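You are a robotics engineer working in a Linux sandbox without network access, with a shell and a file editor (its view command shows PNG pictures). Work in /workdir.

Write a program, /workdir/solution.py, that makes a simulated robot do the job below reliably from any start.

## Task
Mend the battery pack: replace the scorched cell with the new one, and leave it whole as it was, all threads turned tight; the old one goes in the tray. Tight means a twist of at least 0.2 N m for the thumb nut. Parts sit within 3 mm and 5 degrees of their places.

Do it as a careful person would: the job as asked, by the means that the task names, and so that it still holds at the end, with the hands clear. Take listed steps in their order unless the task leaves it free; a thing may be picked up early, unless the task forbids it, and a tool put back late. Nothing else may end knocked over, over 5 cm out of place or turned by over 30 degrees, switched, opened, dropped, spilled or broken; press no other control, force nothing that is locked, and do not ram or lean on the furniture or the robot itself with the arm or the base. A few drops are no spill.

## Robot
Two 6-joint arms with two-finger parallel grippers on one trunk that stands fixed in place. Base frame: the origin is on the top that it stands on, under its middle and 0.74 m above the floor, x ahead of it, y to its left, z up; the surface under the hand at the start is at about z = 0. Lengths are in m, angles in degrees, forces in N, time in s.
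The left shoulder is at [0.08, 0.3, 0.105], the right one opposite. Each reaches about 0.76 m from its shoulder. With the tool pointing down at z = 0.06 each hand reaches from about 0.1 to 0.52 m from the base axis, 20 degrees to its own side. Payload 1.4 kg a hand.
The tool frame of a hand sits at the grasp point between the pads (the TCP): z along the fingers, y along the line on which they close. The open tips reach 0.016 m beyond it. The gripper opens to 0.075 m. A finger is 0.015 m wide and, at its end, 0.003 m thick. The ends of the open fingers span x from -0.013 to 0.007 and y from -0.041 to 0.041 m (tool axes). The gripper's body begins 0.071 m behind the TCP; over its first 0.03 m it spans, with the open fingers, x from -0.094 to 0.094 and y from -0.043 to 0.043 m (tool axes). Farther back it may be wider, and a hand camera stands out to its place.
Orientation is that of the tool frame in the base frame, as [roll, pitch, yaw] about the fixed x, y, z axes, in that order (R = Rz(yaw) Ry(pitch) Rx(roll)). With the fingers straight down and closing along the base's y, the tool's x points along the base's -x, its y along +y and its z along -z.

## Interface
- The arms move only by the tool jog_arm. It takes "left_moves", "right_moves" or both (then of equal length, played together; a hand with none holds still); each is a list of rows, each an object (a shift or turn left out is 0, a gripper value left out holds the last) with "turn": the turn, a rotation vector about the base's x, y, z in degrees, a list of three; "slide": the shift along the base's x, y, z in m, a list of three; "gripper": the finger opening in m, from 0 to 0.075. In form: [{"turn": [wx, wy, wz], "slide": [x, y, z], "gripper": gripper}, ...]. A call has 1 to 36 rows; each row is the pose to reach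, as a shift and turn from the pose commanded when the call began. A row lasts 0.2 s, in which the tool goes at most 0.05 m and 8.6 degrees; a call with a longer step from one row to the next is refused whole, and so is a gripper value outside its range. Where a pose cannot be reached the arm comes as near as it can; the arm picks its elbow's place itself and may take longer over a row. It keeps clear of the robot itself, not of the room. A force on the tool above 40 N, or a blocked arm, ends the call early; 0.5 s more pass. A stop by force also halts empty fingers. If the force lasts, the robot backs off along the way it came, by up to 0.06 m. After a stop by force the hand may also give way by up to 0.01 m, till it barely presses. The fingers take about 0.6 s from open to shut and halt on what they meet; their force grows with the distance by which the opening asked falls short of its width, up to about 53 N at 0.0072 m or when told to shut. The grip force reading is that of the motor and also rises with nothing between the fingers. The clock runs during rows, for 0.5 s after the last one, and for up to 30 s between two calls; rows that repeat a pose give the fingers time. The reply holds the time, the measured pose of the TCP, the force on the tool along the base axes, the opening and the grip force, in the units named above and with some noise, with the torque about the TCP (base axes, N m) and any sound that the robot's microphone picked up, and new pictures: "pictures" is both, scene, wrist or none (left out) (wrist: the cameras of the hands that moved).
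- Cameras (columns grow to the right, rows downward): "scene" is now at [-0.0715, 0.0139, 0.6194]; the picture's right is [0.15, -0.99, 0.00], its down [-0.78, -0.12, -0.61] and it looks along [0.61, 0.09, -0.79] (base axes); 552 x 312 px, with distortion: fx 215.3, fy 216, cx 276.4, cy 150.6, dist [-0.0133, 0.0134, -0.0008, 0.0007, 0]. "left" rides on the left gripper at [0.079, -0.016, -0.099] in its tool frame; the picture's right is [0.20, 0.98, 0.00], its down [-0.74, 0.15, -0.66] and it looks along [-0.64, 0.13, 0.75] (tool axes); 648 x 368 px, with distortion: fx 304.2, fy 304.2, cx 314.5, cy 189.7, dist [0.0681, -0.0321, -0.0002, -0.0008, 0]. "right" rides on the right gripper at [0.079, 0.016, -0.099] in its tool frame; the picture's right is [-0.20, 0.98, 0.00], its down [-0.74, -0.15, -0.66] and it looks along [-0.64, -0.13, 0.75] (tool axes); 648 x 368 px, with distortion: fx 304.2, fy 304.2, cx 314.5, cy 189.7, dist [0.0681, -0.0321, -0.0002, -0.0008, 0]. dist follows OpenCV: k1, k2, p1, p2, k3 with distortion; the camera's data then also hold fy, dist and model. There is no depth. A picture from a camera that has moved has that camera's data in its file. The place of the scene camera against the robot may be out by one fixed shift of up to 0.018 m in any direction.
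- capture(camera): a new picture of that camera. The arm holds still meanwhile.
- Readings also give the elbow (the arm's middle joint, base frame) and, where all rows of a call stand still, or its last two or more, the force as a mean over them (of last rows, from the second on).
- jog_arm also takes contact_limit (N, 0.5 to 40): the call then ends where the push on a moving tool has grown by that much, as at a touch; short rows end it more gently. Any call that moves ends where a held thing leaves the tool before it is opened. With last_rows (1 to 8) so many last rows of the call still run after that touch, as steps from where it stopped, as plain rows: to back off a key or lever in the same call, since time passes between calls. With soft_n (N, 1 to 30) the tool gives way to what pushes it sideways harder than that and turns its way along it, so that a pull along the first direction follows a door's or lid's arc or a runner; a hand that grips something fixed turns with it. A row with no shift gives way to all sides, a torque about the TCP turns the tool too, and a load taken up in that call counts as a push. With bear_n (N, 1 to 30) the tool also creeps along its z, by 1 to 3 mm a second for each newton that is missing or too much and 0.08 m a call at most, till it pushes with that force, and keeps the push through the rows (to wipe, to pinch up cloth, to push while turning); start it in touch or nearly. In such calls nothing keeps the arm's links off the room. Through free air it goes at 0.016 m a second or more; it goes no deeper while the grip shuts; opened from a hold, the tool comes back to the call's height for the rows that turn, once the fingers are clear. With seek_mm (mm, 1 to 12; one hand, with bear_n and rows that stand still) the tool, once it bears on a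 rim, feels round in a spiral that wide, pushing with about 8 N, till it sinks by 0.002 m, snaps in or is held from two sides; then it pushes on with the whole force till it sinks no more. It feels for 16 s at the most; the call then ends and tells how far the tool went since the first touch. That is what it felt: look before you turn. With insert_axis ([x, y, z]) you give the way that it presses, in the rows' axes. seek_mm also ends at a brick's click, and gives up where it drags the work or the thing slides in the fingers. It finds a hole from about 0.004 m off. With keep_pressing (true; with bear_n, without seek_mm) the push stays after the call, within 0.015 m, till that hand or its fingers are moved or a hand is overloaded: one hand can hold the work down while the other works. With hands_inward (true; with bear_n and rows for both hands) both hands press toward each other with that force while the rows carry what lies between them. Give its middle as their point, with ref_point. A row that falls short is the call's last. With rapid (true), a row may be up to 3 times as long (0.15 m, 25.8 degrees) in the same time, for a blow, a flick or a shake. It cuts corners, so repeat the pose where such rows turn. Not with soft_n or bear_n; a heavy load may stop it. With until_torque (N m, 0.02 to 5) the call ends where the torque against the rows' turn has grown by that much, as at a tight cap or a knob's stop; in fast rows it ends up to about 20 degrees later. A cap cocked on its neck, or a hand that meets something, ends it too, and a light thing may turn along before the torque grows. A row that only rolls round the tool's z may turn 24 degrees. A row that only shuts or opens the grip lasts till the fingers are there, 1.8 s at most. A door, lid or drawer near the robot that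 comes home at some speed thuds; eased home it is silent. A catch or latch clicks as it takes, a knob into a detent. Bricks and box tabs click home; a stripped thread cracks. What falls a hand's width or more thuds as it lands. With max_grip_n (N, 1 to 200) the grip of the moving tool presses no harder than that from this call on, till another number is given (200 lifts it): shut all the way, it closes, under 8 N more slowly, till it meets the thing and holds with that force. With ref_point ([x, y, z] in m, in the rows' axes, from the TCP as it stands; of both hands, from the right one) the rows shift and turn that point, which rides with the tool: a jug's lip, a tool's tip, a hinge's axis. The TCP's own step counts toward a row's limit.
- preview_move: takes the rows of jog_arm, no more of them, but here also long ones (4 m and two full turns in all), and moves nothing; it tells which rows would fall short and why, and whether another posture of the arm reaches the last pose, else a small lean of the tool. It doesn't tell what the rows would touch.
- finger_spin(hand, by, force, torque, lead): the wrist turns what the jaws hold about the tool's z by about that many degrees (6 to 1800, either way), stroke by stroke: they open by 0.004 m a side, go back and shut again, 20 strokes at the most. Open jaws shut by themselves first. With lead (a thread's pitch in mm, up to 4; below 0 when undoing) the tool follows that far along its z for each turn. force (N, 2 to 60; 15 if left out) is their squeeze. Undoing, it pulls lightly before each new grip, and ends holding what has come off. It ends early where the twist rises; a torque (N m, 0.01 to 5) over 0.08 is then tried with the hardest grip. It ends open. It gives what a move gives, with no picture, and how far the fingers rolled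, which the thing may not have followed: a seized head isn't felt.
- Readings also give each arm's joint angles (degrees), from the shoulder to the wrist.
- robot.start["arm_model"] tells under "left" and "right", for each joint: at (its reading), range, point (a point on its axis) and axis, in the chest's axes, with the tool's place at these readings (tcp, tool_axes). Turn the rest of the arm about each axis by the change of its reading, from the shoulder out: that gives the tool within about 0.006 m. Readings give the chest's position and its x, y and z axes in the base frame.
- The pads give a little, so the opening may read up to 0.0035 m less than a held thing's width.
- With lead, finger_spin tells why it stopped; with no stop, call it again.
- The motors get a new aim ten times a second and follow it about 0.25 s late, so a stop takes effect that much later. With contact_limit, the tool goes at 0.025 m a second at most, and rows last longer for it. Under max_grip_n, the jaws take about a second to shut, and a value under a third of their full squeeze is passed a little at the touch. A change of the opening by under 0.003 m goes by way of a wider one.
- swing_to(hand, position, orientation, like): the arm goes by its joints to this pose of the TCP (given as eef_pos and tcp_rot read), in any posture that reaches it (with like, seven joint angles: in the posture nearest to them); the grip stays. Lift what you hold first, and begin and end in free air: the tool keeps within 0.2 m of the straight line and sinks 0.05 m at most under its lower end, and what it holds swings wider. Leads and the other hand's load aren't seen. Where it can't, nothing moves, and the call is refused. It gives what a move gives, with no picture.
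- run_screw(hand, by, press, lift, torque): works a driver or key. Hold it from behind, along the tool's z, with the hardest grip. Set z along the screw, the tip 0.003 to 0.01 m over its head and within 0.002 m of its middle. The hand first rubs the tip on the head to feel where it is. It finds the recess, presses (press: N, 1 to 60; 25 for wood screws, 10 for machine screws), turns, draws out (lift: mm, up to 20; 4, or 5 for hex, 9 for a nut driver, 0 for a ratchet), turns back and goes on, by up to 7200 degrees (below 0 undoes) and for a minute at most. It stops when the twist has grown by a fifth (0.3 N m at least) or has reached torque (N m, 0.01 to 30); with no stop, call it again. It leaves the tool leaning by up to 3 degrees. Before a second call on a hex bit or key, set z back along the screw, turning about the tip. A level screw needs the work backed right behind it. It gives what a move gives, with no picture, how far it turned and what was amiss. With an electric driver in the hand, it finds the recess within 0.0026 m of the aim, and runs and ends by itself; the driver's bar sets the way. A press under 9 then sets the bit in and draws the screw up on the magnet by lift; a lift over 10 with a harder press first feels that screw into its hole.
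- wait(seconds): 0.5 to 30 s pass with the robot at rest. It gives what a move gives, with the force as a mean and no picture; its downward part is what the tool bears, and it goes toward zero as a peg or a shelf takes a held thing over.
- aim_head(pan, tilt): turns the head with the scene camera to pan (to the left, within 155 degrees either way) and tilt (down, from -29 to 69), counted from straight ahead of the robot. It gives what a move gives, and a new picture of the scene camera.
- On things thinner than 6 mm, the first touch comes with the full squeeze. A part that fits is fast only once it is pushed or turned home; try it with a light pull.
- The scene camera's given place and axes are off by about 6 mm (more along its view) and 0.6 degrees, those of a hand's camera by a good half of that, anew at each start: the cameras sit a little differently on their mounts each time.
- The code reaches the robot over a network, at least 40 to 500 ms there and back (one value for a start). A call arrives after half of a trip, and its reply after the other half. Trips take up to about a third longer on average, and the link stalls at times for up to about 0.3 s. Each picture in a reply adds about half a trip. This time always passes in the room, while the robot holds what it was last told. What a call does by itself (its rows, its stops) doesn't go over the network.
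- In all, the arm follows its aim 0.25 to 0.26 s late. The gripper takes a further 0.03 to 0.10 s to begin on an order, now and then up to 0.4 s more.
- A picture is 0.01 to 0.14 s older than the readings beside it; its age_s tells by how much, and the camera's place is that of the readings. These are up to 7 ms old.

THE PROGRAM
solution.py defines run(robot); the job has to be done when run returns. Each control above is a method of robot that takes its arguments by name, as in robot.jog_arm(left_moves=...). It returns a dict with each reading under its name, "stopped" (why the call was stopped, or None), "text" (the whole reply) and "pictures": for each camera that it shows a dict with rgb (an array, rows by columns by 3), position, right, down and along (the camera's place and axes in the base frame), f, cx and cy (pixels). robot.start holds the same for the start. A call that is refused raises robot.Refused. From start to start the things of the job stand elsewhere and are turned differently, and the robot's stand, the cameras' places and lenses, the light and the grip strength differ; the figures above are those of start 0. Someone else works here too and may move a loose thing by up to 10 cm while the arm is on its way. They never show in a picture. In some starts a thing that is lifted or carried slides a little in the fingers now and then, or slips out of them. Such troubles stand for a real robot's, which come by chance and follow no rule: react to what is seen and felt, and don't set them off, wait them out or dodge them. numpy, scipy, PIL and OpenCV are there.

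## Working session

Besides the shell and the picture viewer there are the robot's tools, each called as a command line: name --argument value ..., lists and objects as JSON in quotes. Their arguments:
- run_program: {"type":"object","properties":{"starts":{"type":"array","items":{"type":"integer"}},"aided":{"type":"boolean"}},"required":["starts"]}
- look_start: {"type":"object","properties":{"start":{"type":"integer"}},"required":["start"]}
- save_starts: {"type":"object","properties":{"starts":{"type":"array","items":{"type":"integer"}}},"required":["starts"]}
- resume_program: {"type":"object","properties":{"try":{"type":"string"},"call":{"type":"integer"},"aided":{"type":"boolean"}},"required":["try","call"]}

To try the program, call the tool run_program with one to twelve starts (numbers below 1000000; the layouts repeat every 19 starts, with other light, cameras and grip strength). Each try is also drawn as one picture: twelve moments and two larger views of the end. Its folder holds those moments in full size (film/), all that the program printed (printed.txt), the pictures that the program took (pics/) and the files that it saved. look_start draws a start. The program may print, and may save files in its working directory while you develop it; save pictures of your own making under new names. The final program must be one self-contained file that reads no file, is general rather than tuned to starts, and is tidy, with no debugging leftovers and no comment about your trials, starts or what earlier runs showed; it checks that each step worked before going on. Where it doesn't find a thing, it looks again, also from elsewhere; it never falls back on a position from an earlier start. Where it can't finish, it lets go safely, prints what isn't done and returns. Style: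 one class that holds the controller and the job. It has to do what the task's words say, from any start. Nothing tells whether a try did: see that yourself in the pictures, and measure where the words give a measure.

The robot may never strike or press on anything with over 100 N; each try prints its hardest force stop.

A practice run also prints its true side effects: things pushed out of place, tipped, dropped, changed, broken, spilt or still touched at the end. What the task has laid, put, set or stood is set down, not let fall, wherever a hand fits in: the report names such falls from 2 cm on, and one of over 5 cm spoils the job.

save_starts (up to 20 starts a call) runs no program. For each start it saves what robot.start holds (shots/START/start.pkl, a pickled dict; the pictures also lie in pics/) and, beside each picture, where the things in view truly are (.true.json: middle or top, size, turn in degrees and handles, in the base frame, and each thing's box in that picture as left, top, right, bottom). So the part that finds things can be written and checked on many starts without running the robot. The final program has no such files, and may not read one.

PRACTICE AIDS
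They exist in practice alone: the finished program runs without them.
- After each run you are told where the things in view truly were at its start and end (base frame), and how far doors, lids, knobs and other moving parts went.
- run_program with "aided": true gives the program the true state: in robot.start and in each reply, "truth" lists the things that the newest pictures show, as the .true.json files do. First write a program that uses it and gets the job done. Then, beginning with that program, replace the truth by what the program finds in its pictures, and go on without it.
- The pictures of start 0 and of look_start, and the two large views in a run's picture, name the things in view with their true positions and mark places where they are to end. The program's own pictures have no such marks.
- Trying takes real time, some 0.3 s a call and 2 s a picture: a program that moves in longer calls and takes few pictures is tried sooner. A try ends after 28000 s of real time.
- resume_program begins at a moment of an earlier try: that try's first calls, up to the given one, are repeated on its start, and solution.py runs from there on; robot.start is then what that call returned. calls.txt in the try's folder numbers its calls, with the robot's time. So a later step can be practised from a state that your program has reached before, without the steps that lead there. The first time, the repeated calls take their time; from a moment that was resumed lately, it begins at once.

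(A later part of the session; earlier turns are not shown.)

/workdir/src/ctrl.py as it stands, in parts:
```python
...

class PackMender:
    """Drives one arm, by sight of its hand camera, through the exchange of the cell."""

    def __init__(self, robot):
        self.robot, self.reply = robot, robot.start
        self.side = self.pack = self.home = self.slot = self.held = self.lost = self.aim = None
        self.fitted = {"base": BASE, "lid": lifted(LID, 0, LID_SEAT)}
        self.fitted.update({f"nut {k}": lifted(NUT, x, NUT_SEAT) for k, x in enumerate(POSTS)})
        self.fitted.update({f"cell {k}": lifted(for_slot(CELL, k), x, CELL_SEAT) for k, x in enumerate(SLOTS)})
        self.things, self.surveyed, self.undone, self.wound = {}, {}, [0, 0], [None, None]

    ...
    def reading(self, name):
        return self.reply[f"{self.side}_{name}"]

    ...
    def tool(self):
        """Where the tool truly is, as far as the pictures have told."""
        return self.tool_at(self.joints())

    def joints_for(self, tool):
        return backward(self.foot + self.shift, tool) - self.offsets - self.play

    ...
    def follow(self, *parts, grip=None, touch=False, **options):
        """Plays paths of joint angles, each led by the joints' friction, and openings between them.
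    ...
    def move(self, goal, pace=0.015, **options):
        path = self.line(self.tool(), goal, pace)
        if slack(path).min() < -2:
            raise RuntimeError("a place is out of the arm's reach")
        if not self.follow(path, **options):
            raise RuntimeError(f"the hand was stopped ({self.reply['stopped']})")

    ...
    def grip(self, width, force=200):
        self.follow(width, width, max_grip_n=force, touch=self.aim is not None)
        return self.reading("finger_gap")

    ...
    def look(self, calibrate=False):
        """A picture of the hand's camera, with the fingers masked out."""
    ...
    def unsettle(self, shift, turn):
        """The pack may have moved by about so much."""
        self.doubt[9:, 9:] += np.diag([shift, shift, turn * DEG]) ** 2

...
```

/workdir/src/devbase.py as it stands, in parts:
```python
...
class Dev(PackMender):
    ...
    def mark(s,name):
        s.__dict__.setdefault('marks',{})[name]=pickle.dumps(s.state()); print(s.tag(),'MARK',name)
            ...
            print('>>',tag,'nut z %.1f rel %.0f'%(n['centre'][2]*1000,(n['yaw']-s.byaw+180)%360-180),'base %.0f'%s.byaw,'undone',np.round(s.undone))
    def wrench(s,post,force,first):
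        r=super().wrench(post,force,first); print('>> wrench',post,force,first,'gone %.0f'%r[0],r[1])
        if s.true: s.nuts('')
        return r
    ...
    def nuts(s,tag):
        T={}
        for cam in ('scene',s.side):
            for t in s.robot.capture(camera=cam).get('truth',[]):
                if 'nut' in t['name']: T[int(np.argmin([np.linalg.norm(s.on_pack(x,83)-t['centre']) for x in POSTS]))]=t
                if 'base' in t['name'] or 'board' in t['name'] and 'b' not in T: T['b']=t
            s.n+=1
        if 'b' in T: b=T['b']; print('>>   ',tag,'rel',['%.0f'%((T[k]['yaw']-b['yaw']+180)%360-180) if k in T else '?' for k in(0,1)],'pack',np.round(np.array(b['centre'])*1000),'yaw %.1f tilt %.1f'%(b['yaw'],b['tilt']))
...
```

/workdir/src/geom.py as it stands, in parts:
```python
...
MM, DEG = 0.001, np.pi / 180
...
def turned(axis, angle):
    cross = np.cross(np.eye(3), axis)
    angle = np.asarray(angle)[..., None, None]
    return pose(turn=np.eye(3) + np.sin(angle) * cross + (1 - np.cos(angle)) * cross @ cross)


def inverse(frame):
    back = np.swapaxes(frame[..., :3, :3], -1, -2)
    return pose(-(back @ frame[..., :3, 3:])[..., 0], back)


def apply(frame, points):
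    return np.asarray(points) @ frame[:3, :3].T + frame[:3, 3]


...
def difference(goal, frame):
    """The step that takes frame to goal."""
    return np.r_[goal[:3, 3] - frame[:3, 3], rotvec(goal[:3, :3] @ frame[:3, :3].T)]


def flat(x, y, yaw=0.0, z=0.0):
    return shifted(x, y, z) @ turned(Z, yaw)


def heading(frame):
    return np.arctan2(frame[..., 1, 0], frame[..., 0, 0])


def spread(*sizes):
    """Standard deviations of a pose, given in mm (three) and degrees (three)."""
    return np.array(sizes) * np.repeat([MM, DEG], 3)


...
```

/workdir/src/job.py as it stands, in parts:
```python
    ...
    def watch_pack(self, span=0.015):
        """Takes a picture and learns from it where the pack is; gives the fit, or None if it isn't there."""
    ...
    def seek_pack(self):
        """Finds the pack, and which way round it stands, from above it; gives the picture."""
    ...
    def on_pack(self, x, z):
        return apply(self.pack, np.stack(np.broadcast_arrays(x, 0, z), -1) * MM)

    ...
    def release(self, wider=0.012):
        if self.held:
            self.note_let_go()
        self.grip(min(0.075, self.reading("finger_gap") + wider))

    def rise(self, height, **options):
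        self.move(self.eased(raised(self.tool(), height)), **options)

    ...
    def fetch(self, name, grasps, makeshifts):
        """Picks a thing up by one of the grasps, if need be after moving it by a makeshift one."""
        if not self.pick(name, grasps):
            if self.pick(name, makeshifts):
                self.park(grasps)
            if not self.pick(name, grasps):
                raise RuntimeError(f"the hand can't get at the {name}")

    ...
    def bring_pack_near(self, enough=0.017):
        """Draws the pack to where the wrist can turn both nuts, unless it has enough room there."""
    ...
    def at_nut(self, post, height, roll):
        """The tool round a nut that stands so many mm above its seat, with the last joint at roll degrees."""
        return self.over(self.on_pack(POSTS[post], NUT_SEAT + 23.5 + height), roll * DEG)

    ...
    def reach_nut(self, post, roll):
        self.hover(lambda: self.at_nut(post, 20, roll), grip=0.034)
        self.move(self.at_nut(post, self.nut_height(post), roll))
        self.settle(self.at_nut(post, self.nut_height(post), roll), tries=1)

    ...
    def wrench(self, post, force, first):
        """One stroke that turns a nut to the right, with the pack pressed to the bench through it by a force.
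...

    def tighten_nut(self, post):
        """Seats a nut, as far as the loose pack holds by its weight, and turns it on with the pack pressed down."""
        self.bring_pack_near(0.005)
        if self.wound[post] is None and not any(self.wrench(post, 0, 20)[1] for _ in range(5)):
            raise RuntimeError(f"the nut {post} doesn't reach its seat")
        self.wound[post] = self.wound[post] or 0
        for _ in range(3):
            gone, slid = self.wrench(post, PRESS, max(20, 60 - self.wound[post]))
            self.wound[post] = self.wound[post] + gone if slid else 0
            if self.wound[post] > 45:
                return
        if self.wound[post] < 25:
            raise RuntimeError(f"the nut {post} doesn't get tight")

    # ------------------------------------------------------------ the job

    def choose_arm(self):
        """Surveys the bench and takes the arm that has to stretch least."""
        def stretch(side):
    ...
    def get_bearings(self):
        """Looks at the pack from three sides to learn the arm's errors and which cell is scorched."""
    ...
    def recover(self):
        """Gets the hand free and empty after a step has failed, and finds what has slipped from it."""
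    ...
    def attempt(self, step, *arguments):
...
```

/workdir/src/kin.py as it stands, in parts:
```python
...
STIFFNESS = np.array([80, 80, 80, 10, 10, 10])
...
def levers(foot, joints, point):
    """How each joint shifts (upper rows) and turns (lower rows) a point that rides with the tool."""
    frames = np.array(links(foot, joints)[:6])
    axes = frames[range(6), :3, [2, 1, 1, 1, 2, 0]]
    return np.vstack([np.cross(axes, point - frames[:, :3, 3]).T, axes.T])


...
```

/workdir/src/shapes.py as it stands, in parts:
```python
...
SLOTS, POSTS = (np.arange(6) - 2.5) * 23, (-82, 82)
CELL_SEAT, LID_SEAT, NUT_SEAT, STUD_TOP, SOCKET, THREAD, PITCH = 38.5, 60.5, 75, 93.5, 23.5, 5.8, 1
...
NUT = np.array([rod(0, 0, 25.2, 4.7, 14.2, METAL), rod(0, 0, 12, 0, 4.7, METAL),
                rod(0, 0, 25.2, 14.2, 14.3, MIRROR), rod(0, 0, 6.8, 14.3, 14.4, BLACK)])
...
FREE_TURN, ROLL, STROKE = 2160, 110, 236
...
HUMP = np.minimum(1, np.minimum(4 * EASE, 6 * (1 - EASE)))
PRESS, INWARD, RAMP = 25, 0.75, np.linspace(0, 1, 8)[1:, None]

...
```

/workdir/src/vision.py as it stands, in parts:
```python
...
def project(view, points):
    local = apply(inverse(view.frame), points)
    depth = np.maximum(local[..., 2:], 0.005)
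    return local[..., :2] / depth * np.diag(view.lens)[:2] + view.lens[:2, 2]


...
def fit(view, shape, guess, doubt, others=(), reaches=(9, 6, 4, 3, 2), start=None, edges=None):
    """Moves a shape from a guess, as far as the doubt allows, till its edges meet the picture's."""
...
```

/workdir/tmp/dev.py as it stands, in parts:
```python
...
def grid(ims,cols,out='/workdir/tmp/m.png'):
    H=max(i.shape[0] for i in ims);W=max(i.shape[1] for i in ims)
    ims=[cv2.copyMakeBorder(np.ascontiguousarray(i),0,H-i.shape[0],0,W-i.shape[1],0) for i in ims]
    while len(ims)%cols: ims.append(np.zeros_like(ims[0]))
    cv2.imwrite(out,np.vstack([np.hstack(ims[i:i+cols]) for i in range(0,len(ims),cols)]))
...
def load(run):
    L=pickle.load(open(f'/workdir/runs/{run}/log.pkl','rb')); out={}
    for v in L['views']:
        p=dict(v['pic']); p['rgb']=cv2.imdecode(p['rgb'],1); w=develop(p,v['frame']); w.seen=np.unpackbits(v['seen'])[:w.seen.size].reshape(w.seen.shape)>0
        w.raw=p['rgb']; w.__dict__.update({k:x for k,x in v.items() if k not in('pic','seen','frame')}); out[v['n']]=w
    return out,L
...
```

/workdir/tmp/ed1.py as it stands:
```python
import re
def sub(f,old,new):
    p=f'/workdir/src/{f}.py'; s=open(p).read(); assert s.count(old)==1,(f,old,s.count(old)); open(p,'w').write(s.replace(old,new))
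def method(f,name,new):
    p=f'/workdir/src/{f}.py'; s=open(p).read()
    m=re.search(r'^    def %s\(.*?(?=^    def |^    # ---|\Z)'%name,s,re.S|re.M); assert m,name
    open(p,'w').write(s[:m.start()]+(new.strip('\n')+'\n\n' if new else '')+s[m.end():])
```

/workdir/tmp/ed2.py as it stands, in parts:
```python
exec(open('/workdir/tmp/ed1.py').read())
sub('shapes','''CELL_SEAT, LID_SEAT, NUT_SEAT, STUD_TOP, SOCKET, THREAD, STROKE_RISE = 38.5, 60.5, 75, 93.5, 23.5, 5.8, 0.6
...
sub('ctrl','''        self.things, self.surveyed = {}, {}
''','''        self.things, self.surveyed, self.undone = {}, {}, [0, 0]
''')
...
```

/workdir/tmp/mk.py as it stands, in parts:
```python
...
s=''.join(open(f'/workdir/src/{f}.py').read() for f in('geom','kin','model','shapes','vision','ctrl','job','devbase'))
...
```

```bash
cd /workdir; grep ">>" runs/028_start16/log.txt | cut -c1-200
```

```text
>> step 5 True z 98.2 [0.7, -0.8, 3.5] [0.04, 0.12, -0.04]  [   6.1  -16.   123.7   70.2   -0.1 -110. ]
>> step 8 True z 97.7 [-2.0, -0.1, 5.9] [0.12, 0.14, -0.05]  [   6.   -15.9  123.7   70.3   -0.1 -110. ]
>> step 11 True z 97.5 [-0.5, 0.6, 8.6] [0.07, 0.2, -0.11]  [   5.9  -15.8  123.7   70.3   -0.1 -110.2]
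>> step 14 True z 97.2 [0.4, -0.1, 11.2] [0.16, 0.23, -0.09]  [   6.1  -15.9  123.8   70.5   -0.1 -110.3]
>> step 17 True z 96.8 [1.7, -0.3, 14.9] [0.11, 0.3, 0.0]  [   6.3  -15.9  123.9   70.5   -0.2 -110.2]
>> step 20 True z 94.9 [0.8, 1.3, 17.6] [0.09, 0.37, -0.02]  [   6.1  -15.4  123.9   70.5   -0.2 -110.2]
>> step 23 True z 94.7 [1.8, 1.2, 18.0] [0.09, 0.33, -0.12]  [   6.   -15.3  123.9   70.7   -0.3 -110.5]
>> step 26 True z 92.6 [0.5, 0.8, 20.6] [0.09, 0.31, -0.05]  [   6.   -15.2  124.2   70.7   -0.3 -110.6]
>> step 29 True z 92.0 [1.4, -0.2, 22.0] [0.11, 0.31, 0.0]  [   6.2  -15.1  124.4   70.6   -0.4 -110.5]
>> step 32 False z 96.9 [-0.9, 0.4, 3.2] [0.05, -0.15, 0.07] stopped in row 3 (ri [   6.6  -15.6  123.8   70.2   -1.2 -110.6]
>> ramp (25, 7, 0) False z 97.5 [-1.9, -0.1, 1.6] [-0.01, -0.12, 0.04] stopped in row 9 (ri [   6.4  -15.6  123.6   70.6   -0.9 -109.7]
>> ramp (25, 7, 1) True z 92.8 [2.2, 0.0, 17.1] [0.13, 0.24, -0.08]  [   5.6  -15.4  124.4   70.2   -0.3 -110.2]
>>   wait True z 92.9 [1.3, 0.2, 18.2] [0.21, 0.19, -0.06]  [   5.7  -15.4  124.4   70.2   -0.3 -110.1]
>>   turn True z 94.1 [-0.1, -0.7, 18.4] [0.13, -0.4, 0.07]  [  6.8 -12.8 122.3  69.9  -0.3 -94.8]
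>> ramp (30, 7, 0) True z 91.0 [2.8, -1.3, 21.2] [0.14, 0.2, -0.05]  [   6.2  -15.5  125.    70.    -0.6 -109.4]
>>   wait True z 88.5 [2.7, 0.2, 19.8] [0.17, 0.1, -0.03]  [   6.3  -15.3  125.4   69.8   -0.8 -109.2]
>>   turn True z 87.4 [-0.8, -1.4, 18.1] [0.22, -0.49, 0.15]  [  6.8 -12.6 123.7  69.   -0.3 -95.1]
>> ramp (30, 20, 0) True z 91.5 [2.4, 0.3, 21.9] [0.15, 0.34, -0.07]  [   5.8  -15.9  125.1   70.5   -0.1 -109.9]
>>   wait True z 91.4 [2.4, 0.7, 21.9] [0.12, 0.33, -0.08]  [   5.9  -15.8  125.1   70.5   -0.2 -109.8]
>>   turn False z 96.3 [1.1, -0.1, 4.3] [0.19, -0.15, -0.05] stopped in row 3 (ri [   6.4  -15.5  123.8   70.    -0.7 -105.4]
>> ramp (25, 20, 1) True z 92.3 [2.3, -0.4, 17.3] [0.24, 0.19, 0.0]  [   6.4  -16.1  125.1   70.4   -0.5 -109.4]
>>   wait True z 92.3 [1.5, 0.4, 18.7] [0.18, 0.26, -0.03]  [   6.5  -16.1  125.1   70.5   -0.7 -109.3]
>>   turn True z 93.2 [1.8, 1.4, 19.1] [0.12, 0.36, -0.04]  [  7.5 -13.8 123.3  69.7  -0.8 -94.4]
>> ramp (30, 20, 1) True z 87.5 [1.6, 0.6, 18.5] [0.22, 0.13, 0.0]  [   5.9  -16.   126.    70.    -0.4 -110.2]
>>   wait True z 87.4 [2.2, 0.2, 19.4] [0.19, 0.14, -0.03]  [   5.9  -16.   126.1   70.    -0.4 -110.1]
>>   turn True z 87.3 [0.2, -0.5, 17.8] [-0.15, -0.5, 0.16]  [  6.9 -13.4 124.3  69.2  -0.2 -94.9]
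```

```bash
cd /workdir; for s in 24 3 29; do echo start $s; grep -v "stops so far" runs/027_start$s/log.txt | grep -E ">>|   >|Trying" | cut -c1-130 | sed 's/t=[0-9]* r=[0-9]*//'; done
```

```text
start 24
>> variant 0.75 25
   > #28  z 97.9 F [0.3, 0.2, -0.8] T [0.0, -0.01, 0.1] gap 0.0239 across 69
>> wrench 1 0 20 gone 3 True
>>     rel ['0', '11'] pack [276.   4.  47.] yaw -147.0 tilt 0.0
   > #41  z 94.6 F [0.1, -1.2, 22.3] T [0.6, -0.08, 0.16] gap 0.0237 across 47
   > #43  z 98.0 F [2.4, -2.1, 23.3] T [0.69, -0.15, 0.2] gap 0.0237 across 29
   > #45  z 97.4 F [-0.3, 1.2, 20.8] T [0.61, -0.28, 0.17] gap 0.0237 across 9
   > #47  z 97.3 F [-1.7, 3.5, 22.5] T [0.32, -0.26, 0.36] gap 0.0238 across 10
   > #49  z 96.0 F [-1.9, 2.2, 20.0] T [0.52, -0.67, 0.5] gap 0.0239 across 30
>> wrench 1 25 60 gone 123 True
>>     rel ['0', '-107'] pack [280.  -2.  47.] yaw -152.0 tilt 0.0
>> variant 0.75 25
   > #76  z 99.2 F [-0.5, 0.6, -0.1] T [-0.06, 0.12, 0.12] gap 0.0231 across 66
>> wrench 0 0 20 gone 0 True
>>     rel ['1', '-108'] pack [269.  25.  47.] yaw -150.0 tilt 0.0
   > #89  z 96.1 F [-1.4, 0.0, 24.3] T [0.08, 0.3, 0.2] gap 0.0232 across 77
>> wrench 0 25 60 gone 52 True
>>     rel ['-49', '-108'] pack [269.  28.  47.] yaw -151.0 tilt 0.0
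start 3
>> variant 0.75 25
   > #27  z 98.1 F [0.2, -0.1, 0.6] T [-0.01, 0.19, 0.12] gap 0.0234 across 80
>> wrench 0 0 20 gone 3 True
>>     rel ['10', '0'] pack [ 285. -287.   47.] yaw -63.0 tilt 0.0
   > #40  z 96.9 F [1.8, -1.2, 23.8] T [-0.06, -0.05, 0.18] gap 0.0234 across 56
   > #42  z 98.1 F [0.2, -0.1, 22.3] T [0.01, -0.25, 0.23] gap 0.0234 across 37
   > #44  z 97.6 F [1.3, -1.1, 22.3] T [0.12, -0.19, 0.32] gap 0.0234 across 18
   > #46  z 97.4 F [1.5, -0.5, 24.0] T [-0.14, -0.09, 0.33] gap 0.0235 across 2
   > #48  z 97.0 F [-0.9, 0.2, 20.4] T [-0.11, -0.3, 0.33] gap 0.0235 across 22
>> wrench 0 25 60 gone 121 True
>>     rel ['-107', '0'] pack [ 279. -289.   47.] yaw -66.0 tilt 0.0
>> variant 0.75 25
   > #63  z 97.5 F [-3.2, -1.3, -2.9] T [0.09, -0.09, 0.03] gap 0.0231 across 59
>> wrench 1 0 20 gone 1 True
>>     rel ['-107', '6'] pack [ 288. -284.   47.] yaw -72.0 tilt 0.0
   > #76  z 93.0 F [3.5, 0.0, 20.9] T [0.4, 0.19, 0.2] gap 0.023 across 27
>> wrench 1 25 60 gone 50 True
>>     rel ['-108', '-36'] pack [ 291. -286.   47.] yaw -75.0 tilt 0.0
start 29
>> variant 0.75 25
   > #15  z 98.1 F [2.7, 0.3, -0.5] T [-0.03, -0.05, 0.09] gap 0.023 across 54
>> wrench 1 0 20 gone 6 True
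>>     rel ['0', '7'] pack [ 313. -192.   47.] yaw -52.0 tilt 0.0
   > #28  z 92.8 F [-0.1, 1.4, 17.7] T [-0.02, 0.59, 0.05] gap 0.0231 across 29
   > #30  z 96.1 F [-1.3, 1.1, 20.4] T [0.1, 0.33, 0.23] gap 0.0231 across 11
   > #32  z 96.0 F [0.3, -0.2, 18.6] T [0.27, 0.67, 0.26] gap 0.0231 across 8
>> wrench 1 25 60 gone 93 True
>>     rel ['0', '-77'] pack [ 320. -190.   47.] yaw -57.0 tilt 0.0
>> variant 0.75 25
   > #47  z 98.0 F [1.8, -0.4, -0.1] T [-0.04, 0.08, 0.13] gap 0.0236 across 73
>> wrench 0 0 20 gone 1 True
>>     rel ['0', '-78'] pack [ 319. -195.   47.] yaw -58.0 tilt 0.0
   > #60  z 96.6 F [-0.2, -1.6, 18.5] T [-0.39, 0.16, 0.14] gap 0.0236 across 70
   > #62  z 99.2 F [0.8, 0.2, 22.0] T [-0.46, 0.24, 0.23] gap 0.0236 across 53
   > #64  z 98.6 F [-1.4, -0.7, 18.8] T [-0.42, 0.23, 0.27] gap 0.0236 across 35
>> wrench 0 25 60 gone 81 True
>>     rel ['-80', '?'] pack [ 314. -196.   47.] yaw -60.0 tilt 0.0
```

```bash
cd /workdir; ls -d runs/02[4-6]*; for d in runs/024*; do echo $d; grep -v "stops so far" $d/log.txt | grep -E ">>|   >" | cut -c1-150 | sed 's/t=[0-9]* r=[0-9]*//' | head -60; done
```

```text
runs/024_start16
runs/025_start16
runs/026_start16
runs/024_start16
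>>    seated rel ['13', '10'] pack [ 292. -233.   47.] yaw -95.0 tilt 0.0
>> stroke 0 [(np.float64(14.4), 0.05), (np.float64(29.4), 0.07), (np.float64(44.1), 0.13), (np.float64(58.9), 0.09), 0.09] F [-0.3, 0.5, 3.2] other [-
>>    loaded rel ['12', '10'] pack [ 293. -233.   47.] yaw -94.0 tilt 0.0
>> stroke 1 [(np.float64(13.1), 0.12), (np.float64(28.3), 0.08), (np.float64(43.1), 0.2), (np.float64(57.8), 0.24), 0.2] F [-1.7, 1.1, -0.4] other [0.
>>    loaded rel ['13', '-46'] pack [ 293. -233.   47.] yaw -95.0 tilt 0.0
>> stroke 2 [(np.float64(13.4), 0.25), (np.float64(27.6), 0.28), (np.float64(42.7), 0.34), (np.float64(56.9), 0.39), 0.31] F [-1.9, -0.3, 1.0] other [
>>    loaded rel ['12', '-101'] pack [ 291. -231.   47.] yaw -96.0 tilt 0.0
>> stroke 3 [(np.float64(11.4), 0.43), (np.float64(25.9), 0.45), (np.float64(40.5), 0.57), (np.float64(54.7), 0.61), 0.54] F [-0.2, 0.9, 2.9] other [1
>>    loaded rel ['13', '-143'] pack [ 287. -227.   48.] yaw -108.0 tilt 2.0
```

```bash
cd /workdir; for d in runs/026*; do echo $d; grep -v "stops so far" $d/log.txt | grep -E ">>|   >" | cut -c1-150 | sed 's/t=[0-9]* r=[0-9]*//' | head -50; done
```

```text
runs/026_start16
>> F0 in0 sweep70 rapid0 ok1 z 99.0 99.1 99.2 F 0.4 -0.2 T [0.12, -0.07, 0.13] tilt [-0.1  0. ] gap 0.0237 0.0237
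>>    after rel ['13', '-42'] pack [ 331. -243.   47.] yaw -123.0 tilt 0.0
>> scores [0.15 0.14 0.16 0.2  0.31 0.27 0.56 0.79 0.3  0.33 0.25 0.22 0.26 0.25]
>>    turned back 29 rel ['13', '-41'] pack [ 295. -232.   47.] yaw -97.0 tilt 0.0
>> F15 in0 sweep45 rapid0 ok1 z 99.7 98.1 98.1 F 13.3 15.7 T [0.22, 0.33, 0.31] tilt [0.3 0.3] gap 0.0238 0.0238
>>    after rel ['13', '-85'] pack [ 303. -233.   47.] yaw -103.0 tilt 0.0
>> scores [0.31 0.35 0.77 0.55 0.37 0.31 0.31 0.25 0.31 0.23 0.26 0.23 0.22 0.18]
>>    turned back 8 rel ['13', '-85'] pack [ 294. -232.   47.] yaw -97.0 tilt 0.0
>> F25 in0 sweep40 rapid0 ok1 z 99.3 95.3 92.3 F 21.7 20.2 T [0.12, 0.3, 0.2] tilt [0.2 0.5] gap 0.023 0.0234
>>    after rel ['13', '-93'] pack [ 338. -248.   47.] yaw -130.0 tilt 0.0
>> scores [0.06 0.09 0.11 0.13 0.18 0.2  0.28 0.46 0.5  0.44 0.37 0.29 0.24 0.21]
>>    turned back 36 rel ['13', '-93'] pack [ 294. -233.   47.] yaw -97.0 tilt 0.0
>> F25 in20 sweep35 rapid0 ok1 z 97.7 94.8 93.2 F 18.7 18.7 T [0.24, 0.46, 0.38] tilt [-0.3  0. ] gap 0.0234 0.0233
>>    after rel ['13', '-98'] pack [ 327. -250.   47.] yaw -124.0 tilt 0.0
>> scores [0.08 0.1  0.13 0.15 0.23 0.3  0.47 0.51 0.39 0.37 0.27 0.26 0.24 0.21]
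>>    turned back 30 rel ['13', '-98'] pack [ 295. -236.   47.] yaw -97.0 tilt 0.0
>> F32 in20 sweep30 rapid0 ok0 z 99.3 97.3 96.2 F 3.8 3.2 T [-0.07, -0.09, -0.06] tilt [-0.8  0.5] gap 0.0238 0.0234
>>    after rel ['13', '-98'] pack [ 296. -236.   47.] yaw -97.0 tilt 0.0
>> scores [0.39 0.55 0.5  0.41 0.34 0.27 0.27 0.28 0.26 0.26 0.25 0.18 0.14 0.16]
>> F32 in35 sweep30 rapid0 ok1 z 98.3 93.3 94.8 F 24.9 24.0 T [0.29, 0.53, 0.19] tilt [-0.6  0.7] gap 0.0236 0.0237
>>    after rel ['13', '-99'] pack [ 333. -256.   47.] yaw -126.0 tilt 1.0
>> scores [0.09 0.1  0.11 0.17 0.2  0.33 0.39 0.54 0.48 0.42 0.38 0.23 0.2  0.25]
>>    turned back 32 rel ['13', '-98'] pack [ 295. -241.   47.] yaw -96.0 tilt 0.0
>> F25 in20 sweep45 rapid1 ok1 z 100.1 97.2 94.6 F 18.7 19.7 T [0.32, 0.39, 0.31] tilt [-0.3  0.5] gap 0.0234 0.0235
>>    after rel ['13', '-101'] pack [ 341. -269.   47.] yaw -135.0 tilt 0.0
>> scores [0.08 0.08 0.12 0.14 0.17 0.17 0.22 0.31 0.38 0.61 0.44 0.35 0.33 0.26]
>>    turned back 40 rel ['13', '-100'] pack [ 297. -246.   47.] yaw -97.0 tilt 0.0
>> F25 in20 sweep45 rapid1 ok0 z 105.3 105.4 105.5 F 5.3 4.1 T [-0.02, 0.09, -0.12] tilt [-0.  0.] gap 0.0046 0.0045
>>    after rel ['14', '-100'] pack [ 299. -247.   47.] yaw -98.0 tilt 0.0
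>> scores [0.37 0.79 0.5  0.37 0.32 0.31 0.3  0.29 0.29 0.23 0.2  0.25 0.21 0.13]
>> F25 in20 sweep60 rapid0 ok1 z 98.1 95.7 95.3 F 20.0 22.9 T [-0.33, 0.11, 0.23] tilt [0.5 0.4] gap 0.0235 0.0235
>>    after rel ['-37', '-101'] pack [ 275. -232.   47.] yaw -115.0 tilt 0.0
>> scores [0.3  0.32 0.38 0.42 0.62 0.61 0.52 0.49 0.52 0.47 0.33 0.25 0.33 0.25]
>>    turned back 21 rel ['-37', '-100'] pack [ 297. -242.   47.] yaw -98.0 tilt 0.0
>> F25 in20 sweep45 rapid1 ok1 z 99.7 96.4 96.4 F 22.2 21.1 T [-0.36, -0.07, 0.16] tilt [0.8 0.7] gap 0.0234 0.0234
>>    after rel ['-52', '-101'] pack [ 261. -219.   47.] yaw -130.0 tilt 0.0
>> scores [0.28 0.43 0.47 0.45 0.51 0.62 0.68 0.75 0.73 0.74 0.65 0.51 0.46 0.22]
>>    turned back 35 rel ['-52', '-100'] pack [ 298. -241.   47.] yaw -98.0 tilt 0.0
>> F25 in20 sweep45 rapid1 ok1 z 98.4 95.8 95.3 F 21.4 18.1 T [-0.4, -0.03, 0.26] tilt [0.4 0.4] gap 0.0234 0.0234
>>    after rel ['-57', '-100'] pack [ 252. -202.   47.] yaw -141.0 tilt 0.0
>> scores [0.14 0.16 0.22 0.19 0.24 0.44 0.49 0.53 0.67 0.8  0.83 0.72 0.56 0.52]
>>    turned back 46 rel ['-57', '-100'] pack [ 300. -238.   47.] yaw -98.0 tilt 0.0
>> F25 in20 sweep45 rapid1 ok1 z 96.5 93.8 93.1 F 18.1 15.8 T [-0.31, -0.1, 0.21] tilt [0.5 0.6] gap 0.0232 0.0229
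>>    after rel ['-58', '-100'] pack [ 252. -197.   47.] yaw -144.0 tilt 0.0
>> scores [0.08 0.12 0.18 0.2  0.34 0.46 0.48 0.58 0.62 0.66 0.75 0.75 0.63 0.6 ]
>>    turned back 49 rel ['-58', '-101'] pack [ 302. -236.   47.] yaw -97.0 tilt 0.0
```

```bash
cd /workdir; cat > tmp/e16.py <<'E'
def job(s):
    global FRICTION
    F0=FRICTION.copy()
    def setup(post,inward,h,roll=-ROLL):
        s.reach_nut(post,roll)
        if h<0: s.move(s.at_nut(post,h,roll))
        joints=s.joints_for(s.at_nut(post,h,roll)@turned(Z,np.arange(0,226,5)*DEG))
        spot=s.on_pack(inward*POSTS[post],NUT_SEAT)
        unit=-np.array([levers(s.foot+s.shift,a+s.offsets,spot)[2] for a in joints])/STIFFNESS
        s.grip(0); return joints,unit
    for post,inward,h in ((1,1,0.5),(1,1,-3),(1,0.75,-3),(1,1.2,0.5),(0,1,0.5),(0,0.75,0.5),(0,1,-3)):
        joints,unit=setup(post,inward,h); out='>> %s grip %.0f z %.1f:'%((post,inward,h),s.reading('grasp_force'),s.tool()[2,3]*1000); z0=s.tool()[2,3]
        FRICTION=F0*0; last=0
        for f in (12,18,22,26,30,34):
            ok=s.follow(joints[0]+np.linspace(last,f,4)[1:,None]*unit[0],touch=True); last=f
            out+=' %d→%.0fN/%.1f'%(f,s.reading('contact_force')[2],(z0-s.tool()[2,3])*1000) if ok else ' STOP'
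            if not ok or z0-s.tool()[2,3]>0.008: break
        print(out); s.look()
        if ok: s.follow(joints[0]+np.linspace(f,0,6)[1:,None]*unit[0],touch=True)
        FRICTION=F0; s.release(0.011); s.rise(0.025)
E
python3 tmp/mk.py tmp/e16.py runs/027_start16 near
```

```text
resume at call 9
```

resume_program --try "027_start16" --call 9 --aided true

```text
start 16: the program ran to its end; ended at 218 s after 103 calls; force stops 2, the hardest at 40 N; side effects: none; picture: runs/029_start16/film.png
truly, at the start (base frame, m): pack base middle [0.293, -0.233, 0.047], turned -94.0 degrees; cell middle [0.297, -0.176, 0.038], turned -94.0 degrees; cell middle [0.295, -0.199, 0.038], turned -94.0 degrees; cell middle [0.294, -0.222, 0.038], turned -94.0 degrees; cell middle [0.427, -0.178, 0.033], turned 152.0 degrees; cell middle [0.291, -0.268, 0.038], turned -94.0 degrees; cell middle [0.289, -0.291, 0.038], turned -94.0 degrees; cell spacer middle [0.293, -0.233, 0.067], turned -94.0 degrees; contact board middle [0.293, -0.233, 0.081], turned -94.0 degrees; thumb nut middle [0.299, -0.151, 0.083], turned -94.0 degrees; thumb nut middle [0.288, -0.315, 0.083], turned -94.0 degrees; scorched cell middle [0.292, -0.245, 0.038], turned -94.0 degrees; pack scrap top [0.339, 0.057, 0.004], turned -45.0 degrees; tray middle [0.339, 0.057, 0.018], turned -45.0 degrees; cell holder middle [0.205, 0.007, 0.012], turned -45.0 degrees; leaflet middle [0.703, -0.17, 0.133], turned -53.0 degrees
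truly, at the end (base frame, m): pack base middle [0.291, -0.233, 0.047], turned -96.0 degrees; cell middle [0.297, -0.176, 0.038], turned -96.0 degrees; cell middle [0.295, -0.199, 0.038], turned -96.0 degrees; cell middle [0.292, -0.222, 0.038], turned -96.0 degrees; cell middle [0.288, -0.268, 0.038], turned -96.0 degrees; cell middle [0.285, -0.291, 0.038], turned -96.0 degrees; cell spacer middle [0.291, -0.233, 0.067], turned -96.0 degrees; contact board middle [0.291, -0.233, 0.081], turned -96.0 degrees; thumb nut middle [0.299, -0.152, 0.083], turned -96.0 degrees; thumb nut middle [0.283, -0.315, 0.083], turned -96.0 degrees; scorched cell middle [0.29, -0.245, 0.038], turned -96.0 degrees; pack scrap top [0.339, 0.057, 0.004], turned -45.0 degrees; tray middle [0.339, 0.057, 0.018], turned -45.0 degrees; cell holder middle [0.205, 0.007, 0.012], turned -45.0 degrees; leaflet middle [0.703, -0.17, 0.133], turned -53.0 degrees
```

```bash
cd /workdir; grep ">>" runs/029_start16/log.txt | cut -c1-200
```

```text
>> (1, 1, 0.5) grip 50 z 98.3: 12→9N/1.4 18→14N/1.9 22→21N/3.7 26→20N/5.3 30→24N/6.4 34→28N/7.0
>> (1, 1, -3) grip 50 z 95.0: 12→8N/1.5 18→12N/2.0 22→16N/2.7 26→19N/4.7 30→22N/6.4 34→24N/7.4
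>> (1, 0.75, -3) grip 50 z 96.5: 12→13N/1.2 18→16N/1.7 22→17N/3.6 26→20N/5.8 STOP
>> (1, 1.2, 0.5) grip 50 z 95.9: 12→6N/1.5 18→12N/2.2 22→14N/2.8 26→17N/4.6 30→19N/5.4 STOP
>> (0, 1, 0.5) grip 50 z 98.3: 12→8N/1.5 18→13N/2.2 22→19N/2.6 26→22N/5.5 30→20N/7.6 34→26N/8.0
>> (0, 0.75, 0.5) grip 50 z 99.7: 12→13N/1.7 18→17N/2.5 22→18N/2.8 26→21N/5.5 30→21N/7.4 34→29N/8.0
>> (0, 1, -3) grip 50 z 99.2: 12→17N/1.9 18→22N/2.9 22→25N/6.6 26→28N/7.5 30→33N/7.9 34→36N/8.2
```

```bash
cd /workdir; sed -n 1,60p tmp/dev.py
```

```text
import pickle,sys,time
for f in ('geom','kin','model','shapes','vision'): exec(open(f'/workdir/src/{f}.py').read())
def camframe(p): return pose(p['position'],Rotation.from_matrix(np.c_[p['right'],p['down'],p['along']]).as_matrix())
def toolframe(r,h): return pose(r[h+'_eef_pos'],Rotation.from_euler('xyz',r[h+'_tcp_rot'],degrees=True).as_matrix())
def draw(view,res,sc=2,crop=None):
    im=(np.clip(view.rgb*0.6,0,1)**0.8*255).astype(np.uint8)[:,:,::-1].copy(); im[~view.seen]=(im[~view.seen]*0.7+[50,0,0]).astype(np.uint8)
    im=cv2.resize(im,None,fx=sc,fy=sc,interpolation=cv2.INTER_CUBIC)
    for r in res:
        if not hasattr(r,'edges'): continue
        px=project(view,apply(r.frame,r.edges.points))
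        for p,s,m in zip(px,r.sure,r.miss):
            c=(0,255,255) if s>0.15 and abs(m)<1 else (255,0,255)
            cv2.circle(im,(int(((p[0]+.5)*sc-.5)*8),int(((p[1]+.5)*sc-.5)*8)),6,c,-1,cv2.LINE_AA,3)
    return im[::-1,::-1]
def grid(ims,cols,out='/workdir/tmp/m.png'):
    H=max(i.shape[0] for i in ims);W=max(i.shape[1] for i in ims)
    ims=[cv2.copyMakeBorder(np.ascontiguousarray(i),0,H-i.shape[0],0,W-i.shape[1],0) for i in ims]
    while len(ims)%cols: ims.append(np.zeros_like(ims[0]))
    cv2.imwrite(out,np.vstack([np.hstack(ims[i:i+cols]) for i in range(0,len(ims),cols)]))
np.set_printoptions(precision=2,suppress=True,linewidth=170)
def show(d): return np.r_[d[:3]*1000,np.degrees(d[3:])].round(2)
def bundle(views,frames,build,par,free,iters=4,reaches=(4,3,2,2),others=None):
    """build(par)->shape (or list per view); refine par[free] and the frames"""
    par=dict(par); frames=list(frames)
    for it in range(iters):
        n=len(free); H=np.eye(n)/2.0**2; g=np.zeros(n); fits=[]
        for k,v in enumerate(views):
            sh=np.array(build(par,k)); f=fit(v,sh,frames[k],spread(10,10,10,5,5,5),reaches=(reaches[it],)*2,others=others[k] if others else ()); frames[k]=f.frame; fits.append(f)
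            if f.count<30: continue
            e=f.edges; S=sh[e.solids]
            c=np.c_[S[:,:2],S[:,4]]; h=np.c_[S[:,2:4],S[:,5]-S[:,4]]; u=(e.points-c)/h
            now=project(v,apply(f.frame,e.points)); miss=((f.goal-now)*f.across).sum(1)
            Jp=[]
            for name in free:
                q=dict(par); q[name]+=0.01; S=np.array(build(q,k))[e.solids]
                pts=np.c_[S[:,:2],S[:,4]]+u*np.c_[S[:,2:4],S[:,5]-S[:,4]]
                Jp.append(((project(v,apply(f.frame,pts))-now)*f.across).sum(1)/0.01)
            Jp=np.array(Jp).T
            Jf=np.stack([((project(v,apply(nudged(f.frame,1e-5*d),e.points))-now)*f.across).sum(1)/1e-5 for d in np.eye(6)],1)
            w=f.sure*(1-(miss/(reaches[it]+0.3)).clip(-1,1)**2)**2
            A=Jf.T@(w[:,None]*Jf)+np.eye(6)*1e2; B=Jf.T@(w[:,None]*Jp)
            H+=Jp.T@(w[:,None]*Jp)-B.T@np.linalg.solve(A,B); g+=Jp.T@(w*miss)-B.T@np.linalg.solve(A,Jf.T@(w*miss))
        d=np.linalg.solve(H,g)
        for name,x in zip(free,d): par[name]+=x
        print('it',it,'support',np.round([f.support for f in fits],2))
    sd=np.sqrt(np.diag(np.linalg.inv(H)))
    print(', '.join(f'{n}={par[n]:.2f}({s:.2f})' for n,s in zip(free,sd)))
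    return par,fits
def load(run):
    L=pickle.load(open(f'/workdir/runs/{run}/log.pkl','rb')); out={}
    for v in L['views']:
        p=dict(v['pic']); p['rgb']=cv2.imdecode(p['rgb'],1); w=develop(p,v['frame']); w.seen=np.unpackbits(v['seen'])[:w.seen.size].reshape(w.seen.shape)>0
        w.raw=p['rgb']; w.__dict__.update({k:x for k,x in v.items() if k not in('pic','seen','frame')}); out[v['n']]=w
    return out,L
def plain(v,sc=1): 
    im=draw(v,[],sc).copy(); cv2.putText(im,str(v.n),(5,20),0,0.7,(255,255,0),2); return im
def crop(v,point,half=40,sc=6,res=()):
    c=np.rint(project(v,np.array([point]))[0]).astype(int); im=draw(v,res,sc)[::-1,::-1]
    im=cv2.copyMakeBorder(np.ascontiguousarray(im),*[half*sc]*4,0); c=c.clip(0,[647,367])
    o=np.ascontiguousarray(im[c[1]*sc:(c[1]+2*half)*sc,c[0]*sc:(c[0]+2*half)*sc][::-1,::-1])
```

```bash
cd /workdir; cat > tmp/a41.py <<'E'
exec(open('tmp/dev.py').read())
V,L=load('029_start16')
ims=[]
for n,v in V.items():
    if v.gap<0.03:
        tool=v.frame@inverse(v.mount)
        shape=np.vstack(list(v.fitted.values()))
        f=fit(v,shape,v.pack,spread(6,6,8,2,2,4))
        t=inverse(f.frame)@tool
        print(n,'believed z %.1f'%(tool[2,3]*1000),'seen tool in pack',(t[:3,3]*1000).round(1),'sup %.2f'%f.support,f.count)
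        im=v.raw[::-1,::-1,::-1]; c=project(v,np.array([apply(tool,np.array([0,0,0.014]))]))[0]; c=np.array([647,367])-c
        x,y=c.astype(int); ims.append(cv2.resize(np.ascontiguousarray(im[max(0,y-60):y+60,x-80:x+80]),None,fx=3,fy=3,interpolation=cv2.INTER_CUBIC))
grid(ims,3)
E
python3 tmp/a41.py
```

```text
21 believed z 91.4 seen tool in pack [82.2  1.  97.6] sup 0.52 156
36 believed z 87.6 seen tool in pack [81.4 -0.2 93.1] sup 0.43 126
51 believed z 95.6 seen tool in pack [82.9  0.4 96.4] sup 0.80 243
65 believed z 94.8 seen tool in pack [81.3 -0.7 95.6] sup 0.82 229
78 believed z 90.3 seen tool in pack [-82.2  -1.   98. ] sup 0.91 562
93 believed z 91.7 seen tool in pack [-81.7  -0.1  99.7] sup 0.87 546
109 believed z 91.0 seen tool in pack [-81.5   0.5  99.4] sup 0.91 569
```

View /workdir/tmp/m.png

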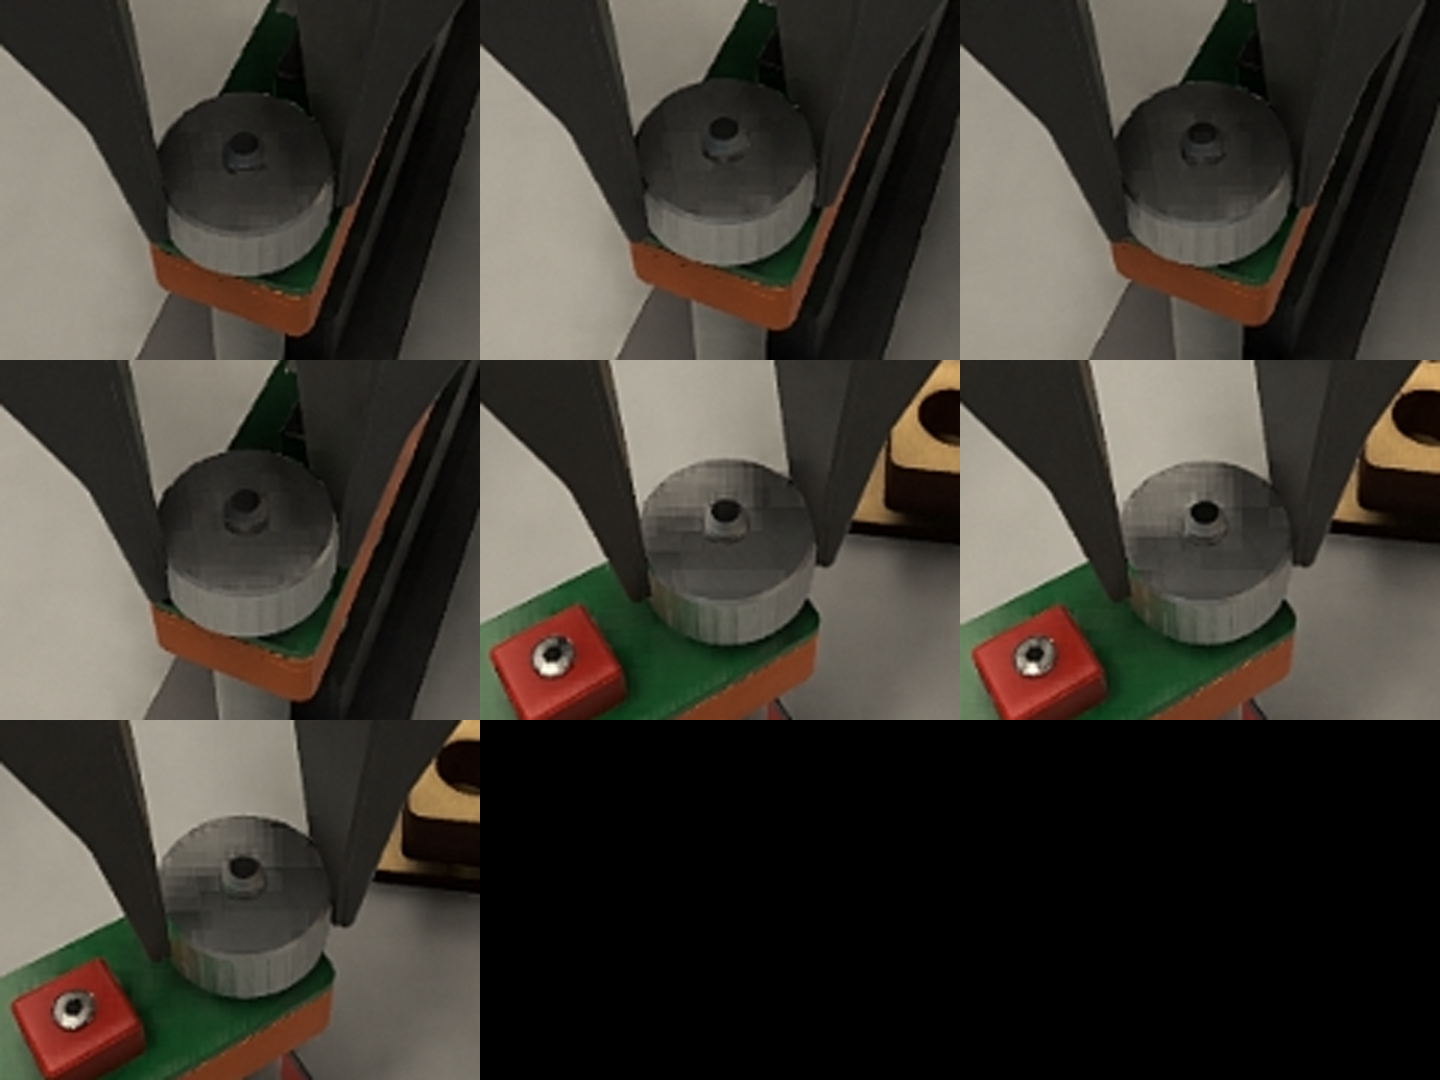

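```bash
cd /workdir
python3 - <<'E'
exec(open('/workdir/tmp/ed1.py').read())
method('job','wrench','''    def wrench(self, post, force, place):
        """One stroke that turns a nut to the right, while a force presses the pack to the bench through it.

        The camera checks every 20 degrees whether the pack slides along. If so, the nut resists with more than
        the bench's friction, and the pack is turned back by it, toward a place.
        Gives the degrees that the nut has gone till then; None if the pack stood fast.
        """
        def play(path):
            if not self.follow(path, touch=True):
                raise Overload(f"the hand was stopped at a nut ({self.reply['stopped']})")

        self.reach_nut(post, 15 - ROLL)
        turns, before, slid = np.arange(-15, 201, 5), self.pack, 0
        joints = self.joints_for(self.at_nut(post, 0.5, 15 - ROLL) @ turned(Z, turns * DEG))
        spot = self.on_pack(INWARD * POSTS[post], NUT_SEAT)
        press = -force * np.array([levers(self.foot + self.shift, angles + self.offsets, spot)[2]
                                   for angles in joints]) / STIFFNESS
        if abs(self.grip(0) + 0.0015 - 2 * NUT[0, 2]) > 0.004:
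            raise RuntimeError(f"the fingers missed the nut {post}")
        now, ramp = turns.searchsorted(0), np.linspace(0, 1, force // 2)[1:, None]
        play(joints[now] + ramp * press[now])
        while slid < 6 and now + 4 < len(turns):
            play((joints + press)[now + 1:now + 5])
            now += 4
            self.unsettle(0.004, 4)
            if not self.watch_pack(0.04):
                raise RuntimeError("the pack can't be made out from the nut")
            slid = difference(before, self.pack)[5] / DEG
        play(joints[now] + (1 - ramp[1::2]) * press[now])
        back = round(difference(place, self.pack)[5] / DEG / 5) + 1
        if slid >= 6 and back > 0:
            play(joints[:now][::-1][:back])
            self.pack = flat(*before[:2, 3], heading(place))
            self.unsettle(0.004, 4)
        self.release(0.011)
        self.rise(0.02)
        return turns[now] - slid if slid >= 6 else None
''')
method('job','tighten_nut','''    def tighten_nut(self, post):
        """Seats a nut under a light press. Then turns it under a hard one until, twice, the pack gives way instead."""
        self.bring_pack_near(0.005)
        place, force, gains = self.pack, HARD_PRESS, []
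        if all(self.wrench(post, LIGHT_PRESS, place) is None for _ in range(6)):
            raise RuntimeError(f"the nut {post} doesn't reach its seat")
        for _ in range(10):
            try:
                gain = self.wrench(post, force, place)
            except Overload:
                force = max(force - 3, 20)
                self.recover()
                continue
            gains = [] if gain is None else gains + [gain]
            if len(gains) > 3 or len(gains) > 1 and gain < 15:
                return
        raise RuntimeError(f"the nut {post} doesn't get tight")
''')
sub('shapes','PRESS, INWARD, RAMP = 25, 0.75, np.linspace(0, 1, 8)[1:, None]','# Pressing on a nut: the forces in N, and where they aim, as a share of the way from the pack\'s middle to the post.\nLIGHT_PRESS, HARD_PRESS, INWARD = 10, 32, 0.75')
sub('ctrl','self.things, self.surveyed, self.undone, self.wound = {}, {}, [0, 0], [None, None]','self.things, self.surveyed, self.undone = {}, {}, [0, 0]')
sub('ctrl','class PackMender:','class Overload(RuntimeError):\n    """A move was ended by the force on the tool."""\n\n\nclass PackMender:')
sub('devbase','''    def wrench(s,post,force,first):
        r=super().wrench(post,force,first); print('>> wrench',post,force,first,'gone %.0f'%r[0],r[1])
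''','''    def wrench(s,post,force,place):
        try: r=super().wrench(post,force,place); print('>> wrench',post,force,'gone',r and round(r))
        except Overload as e: print('>> wrench',post,force,str(e)[30:60]); raise
''')
E
cat src/geom.py | head -30; cat > tmp/e15.py <<'E'
def job(s):
    s.choose_arm(); s.get_bearings(); s.attempt(s.bring_pack_near); s.mark('near')
    k=int(s.pack[0,3]*1e4); a=k%2
    for post in (a,1-a): s.attempt(s.tighten_nut,post)
    s.mark('tight')
    if k//2%2:
        print('>> loosen',a)
        s.reach_nut(a,60); joints=s.joints_for(s.at_nut(a,0.5,60)@turned(Z,-np.arange(0,116,5)*DEG))
        spot=s.on_pack(0.75*POSTS[a],NUT_SEAT); press=-36*np.array([levers(s.foot+s.shift,q+s.offsets,spot)[2] for q in joints])/STIFFNESS
        s.grip(0); ramp=np.linspace(0,1,16)[1:,None]
        s.follow(joints[0]+ramp*press[0],touch=True) and s.follow((joints+press)[1:],touch=True) and s.follow(joints[-1]+(1-ramp)*press[-1],touch=True)
        s.release(0.011); s.rise(0.03); s.nuts('loosened'); s.seek_pack()
        s.attempt(s.tighten_nut,1-a)
E
python3 tmp/mk.py tmp/e15.py
```

```text
import cv2
import numpy as np
from scipy import ndimage
from scipy.linalg import block_diag
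from scipy.spatial.transform import Rotation
from types import SimpleNamespace as Record

MM, DEG = 0.001, np.pi / 180
X, Y, Z = np.eye(3)
LEVEL = np.eye(6)[:, [0, 1, 5]]


# ---------------------------------------------------------------- rigid motions

def rotation(vector):
    return cv2.Rodrigues(np.asarray(vector, float))[0]


def rotvec(matrix):
    return Rotation.from_matrix(matrix[:3, :3]).as_rotvec()


def pose(place=(0, 0, 0), turn=np.eye(3)):
    """A frame, or a whole array of them."""
    place = np.asarray(place)
    result = np.zeros(np.broadcast_shapes(place.shape[:-1], turn.shape[:-2]) + (4, 4))
    result[..., :3, :3], result[..., :3, 3], result[..., 3, 3] = turn, place, 1
    return result
```

```bash
cd /workdir; python3 - <<'E'
exec(open('/workdir/tmp/ed1.py').read())
sub('ctrl','class Overload(RuntimeError):\n    """A move was ended by the force on the tool."""\n\n\n','')
sub('job','raise Overload(f"the hand','raise RuntimeError(f"the hand')
sub('job','''            except Overload:
                force''','''            except RuntimeError:
                if not self.reply["stopped"]:
                    raise
                force''')
sub('job','''        now, ramp = turns.searchsorted(0), np.linspace(0, 1, force // 2)[1:, None]
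        play(joints[now] + ramp * press[now])''','''        now = turns.searchsorted(0)
        play(joints[now] + np.linspace(0, press[now], force // 2)[1:])''')
sub('job','play(joints[now] + (1 - ramp[1::2]) * press[now])','play(joints[now] + np.linspace(press[now], 0, force // 3)[1:])')
sub('devbase','except Overload as e','except RuntimeError as e')
E
python3 tmp/mk.py tmp/e15.py
```

```text
(no output)
```

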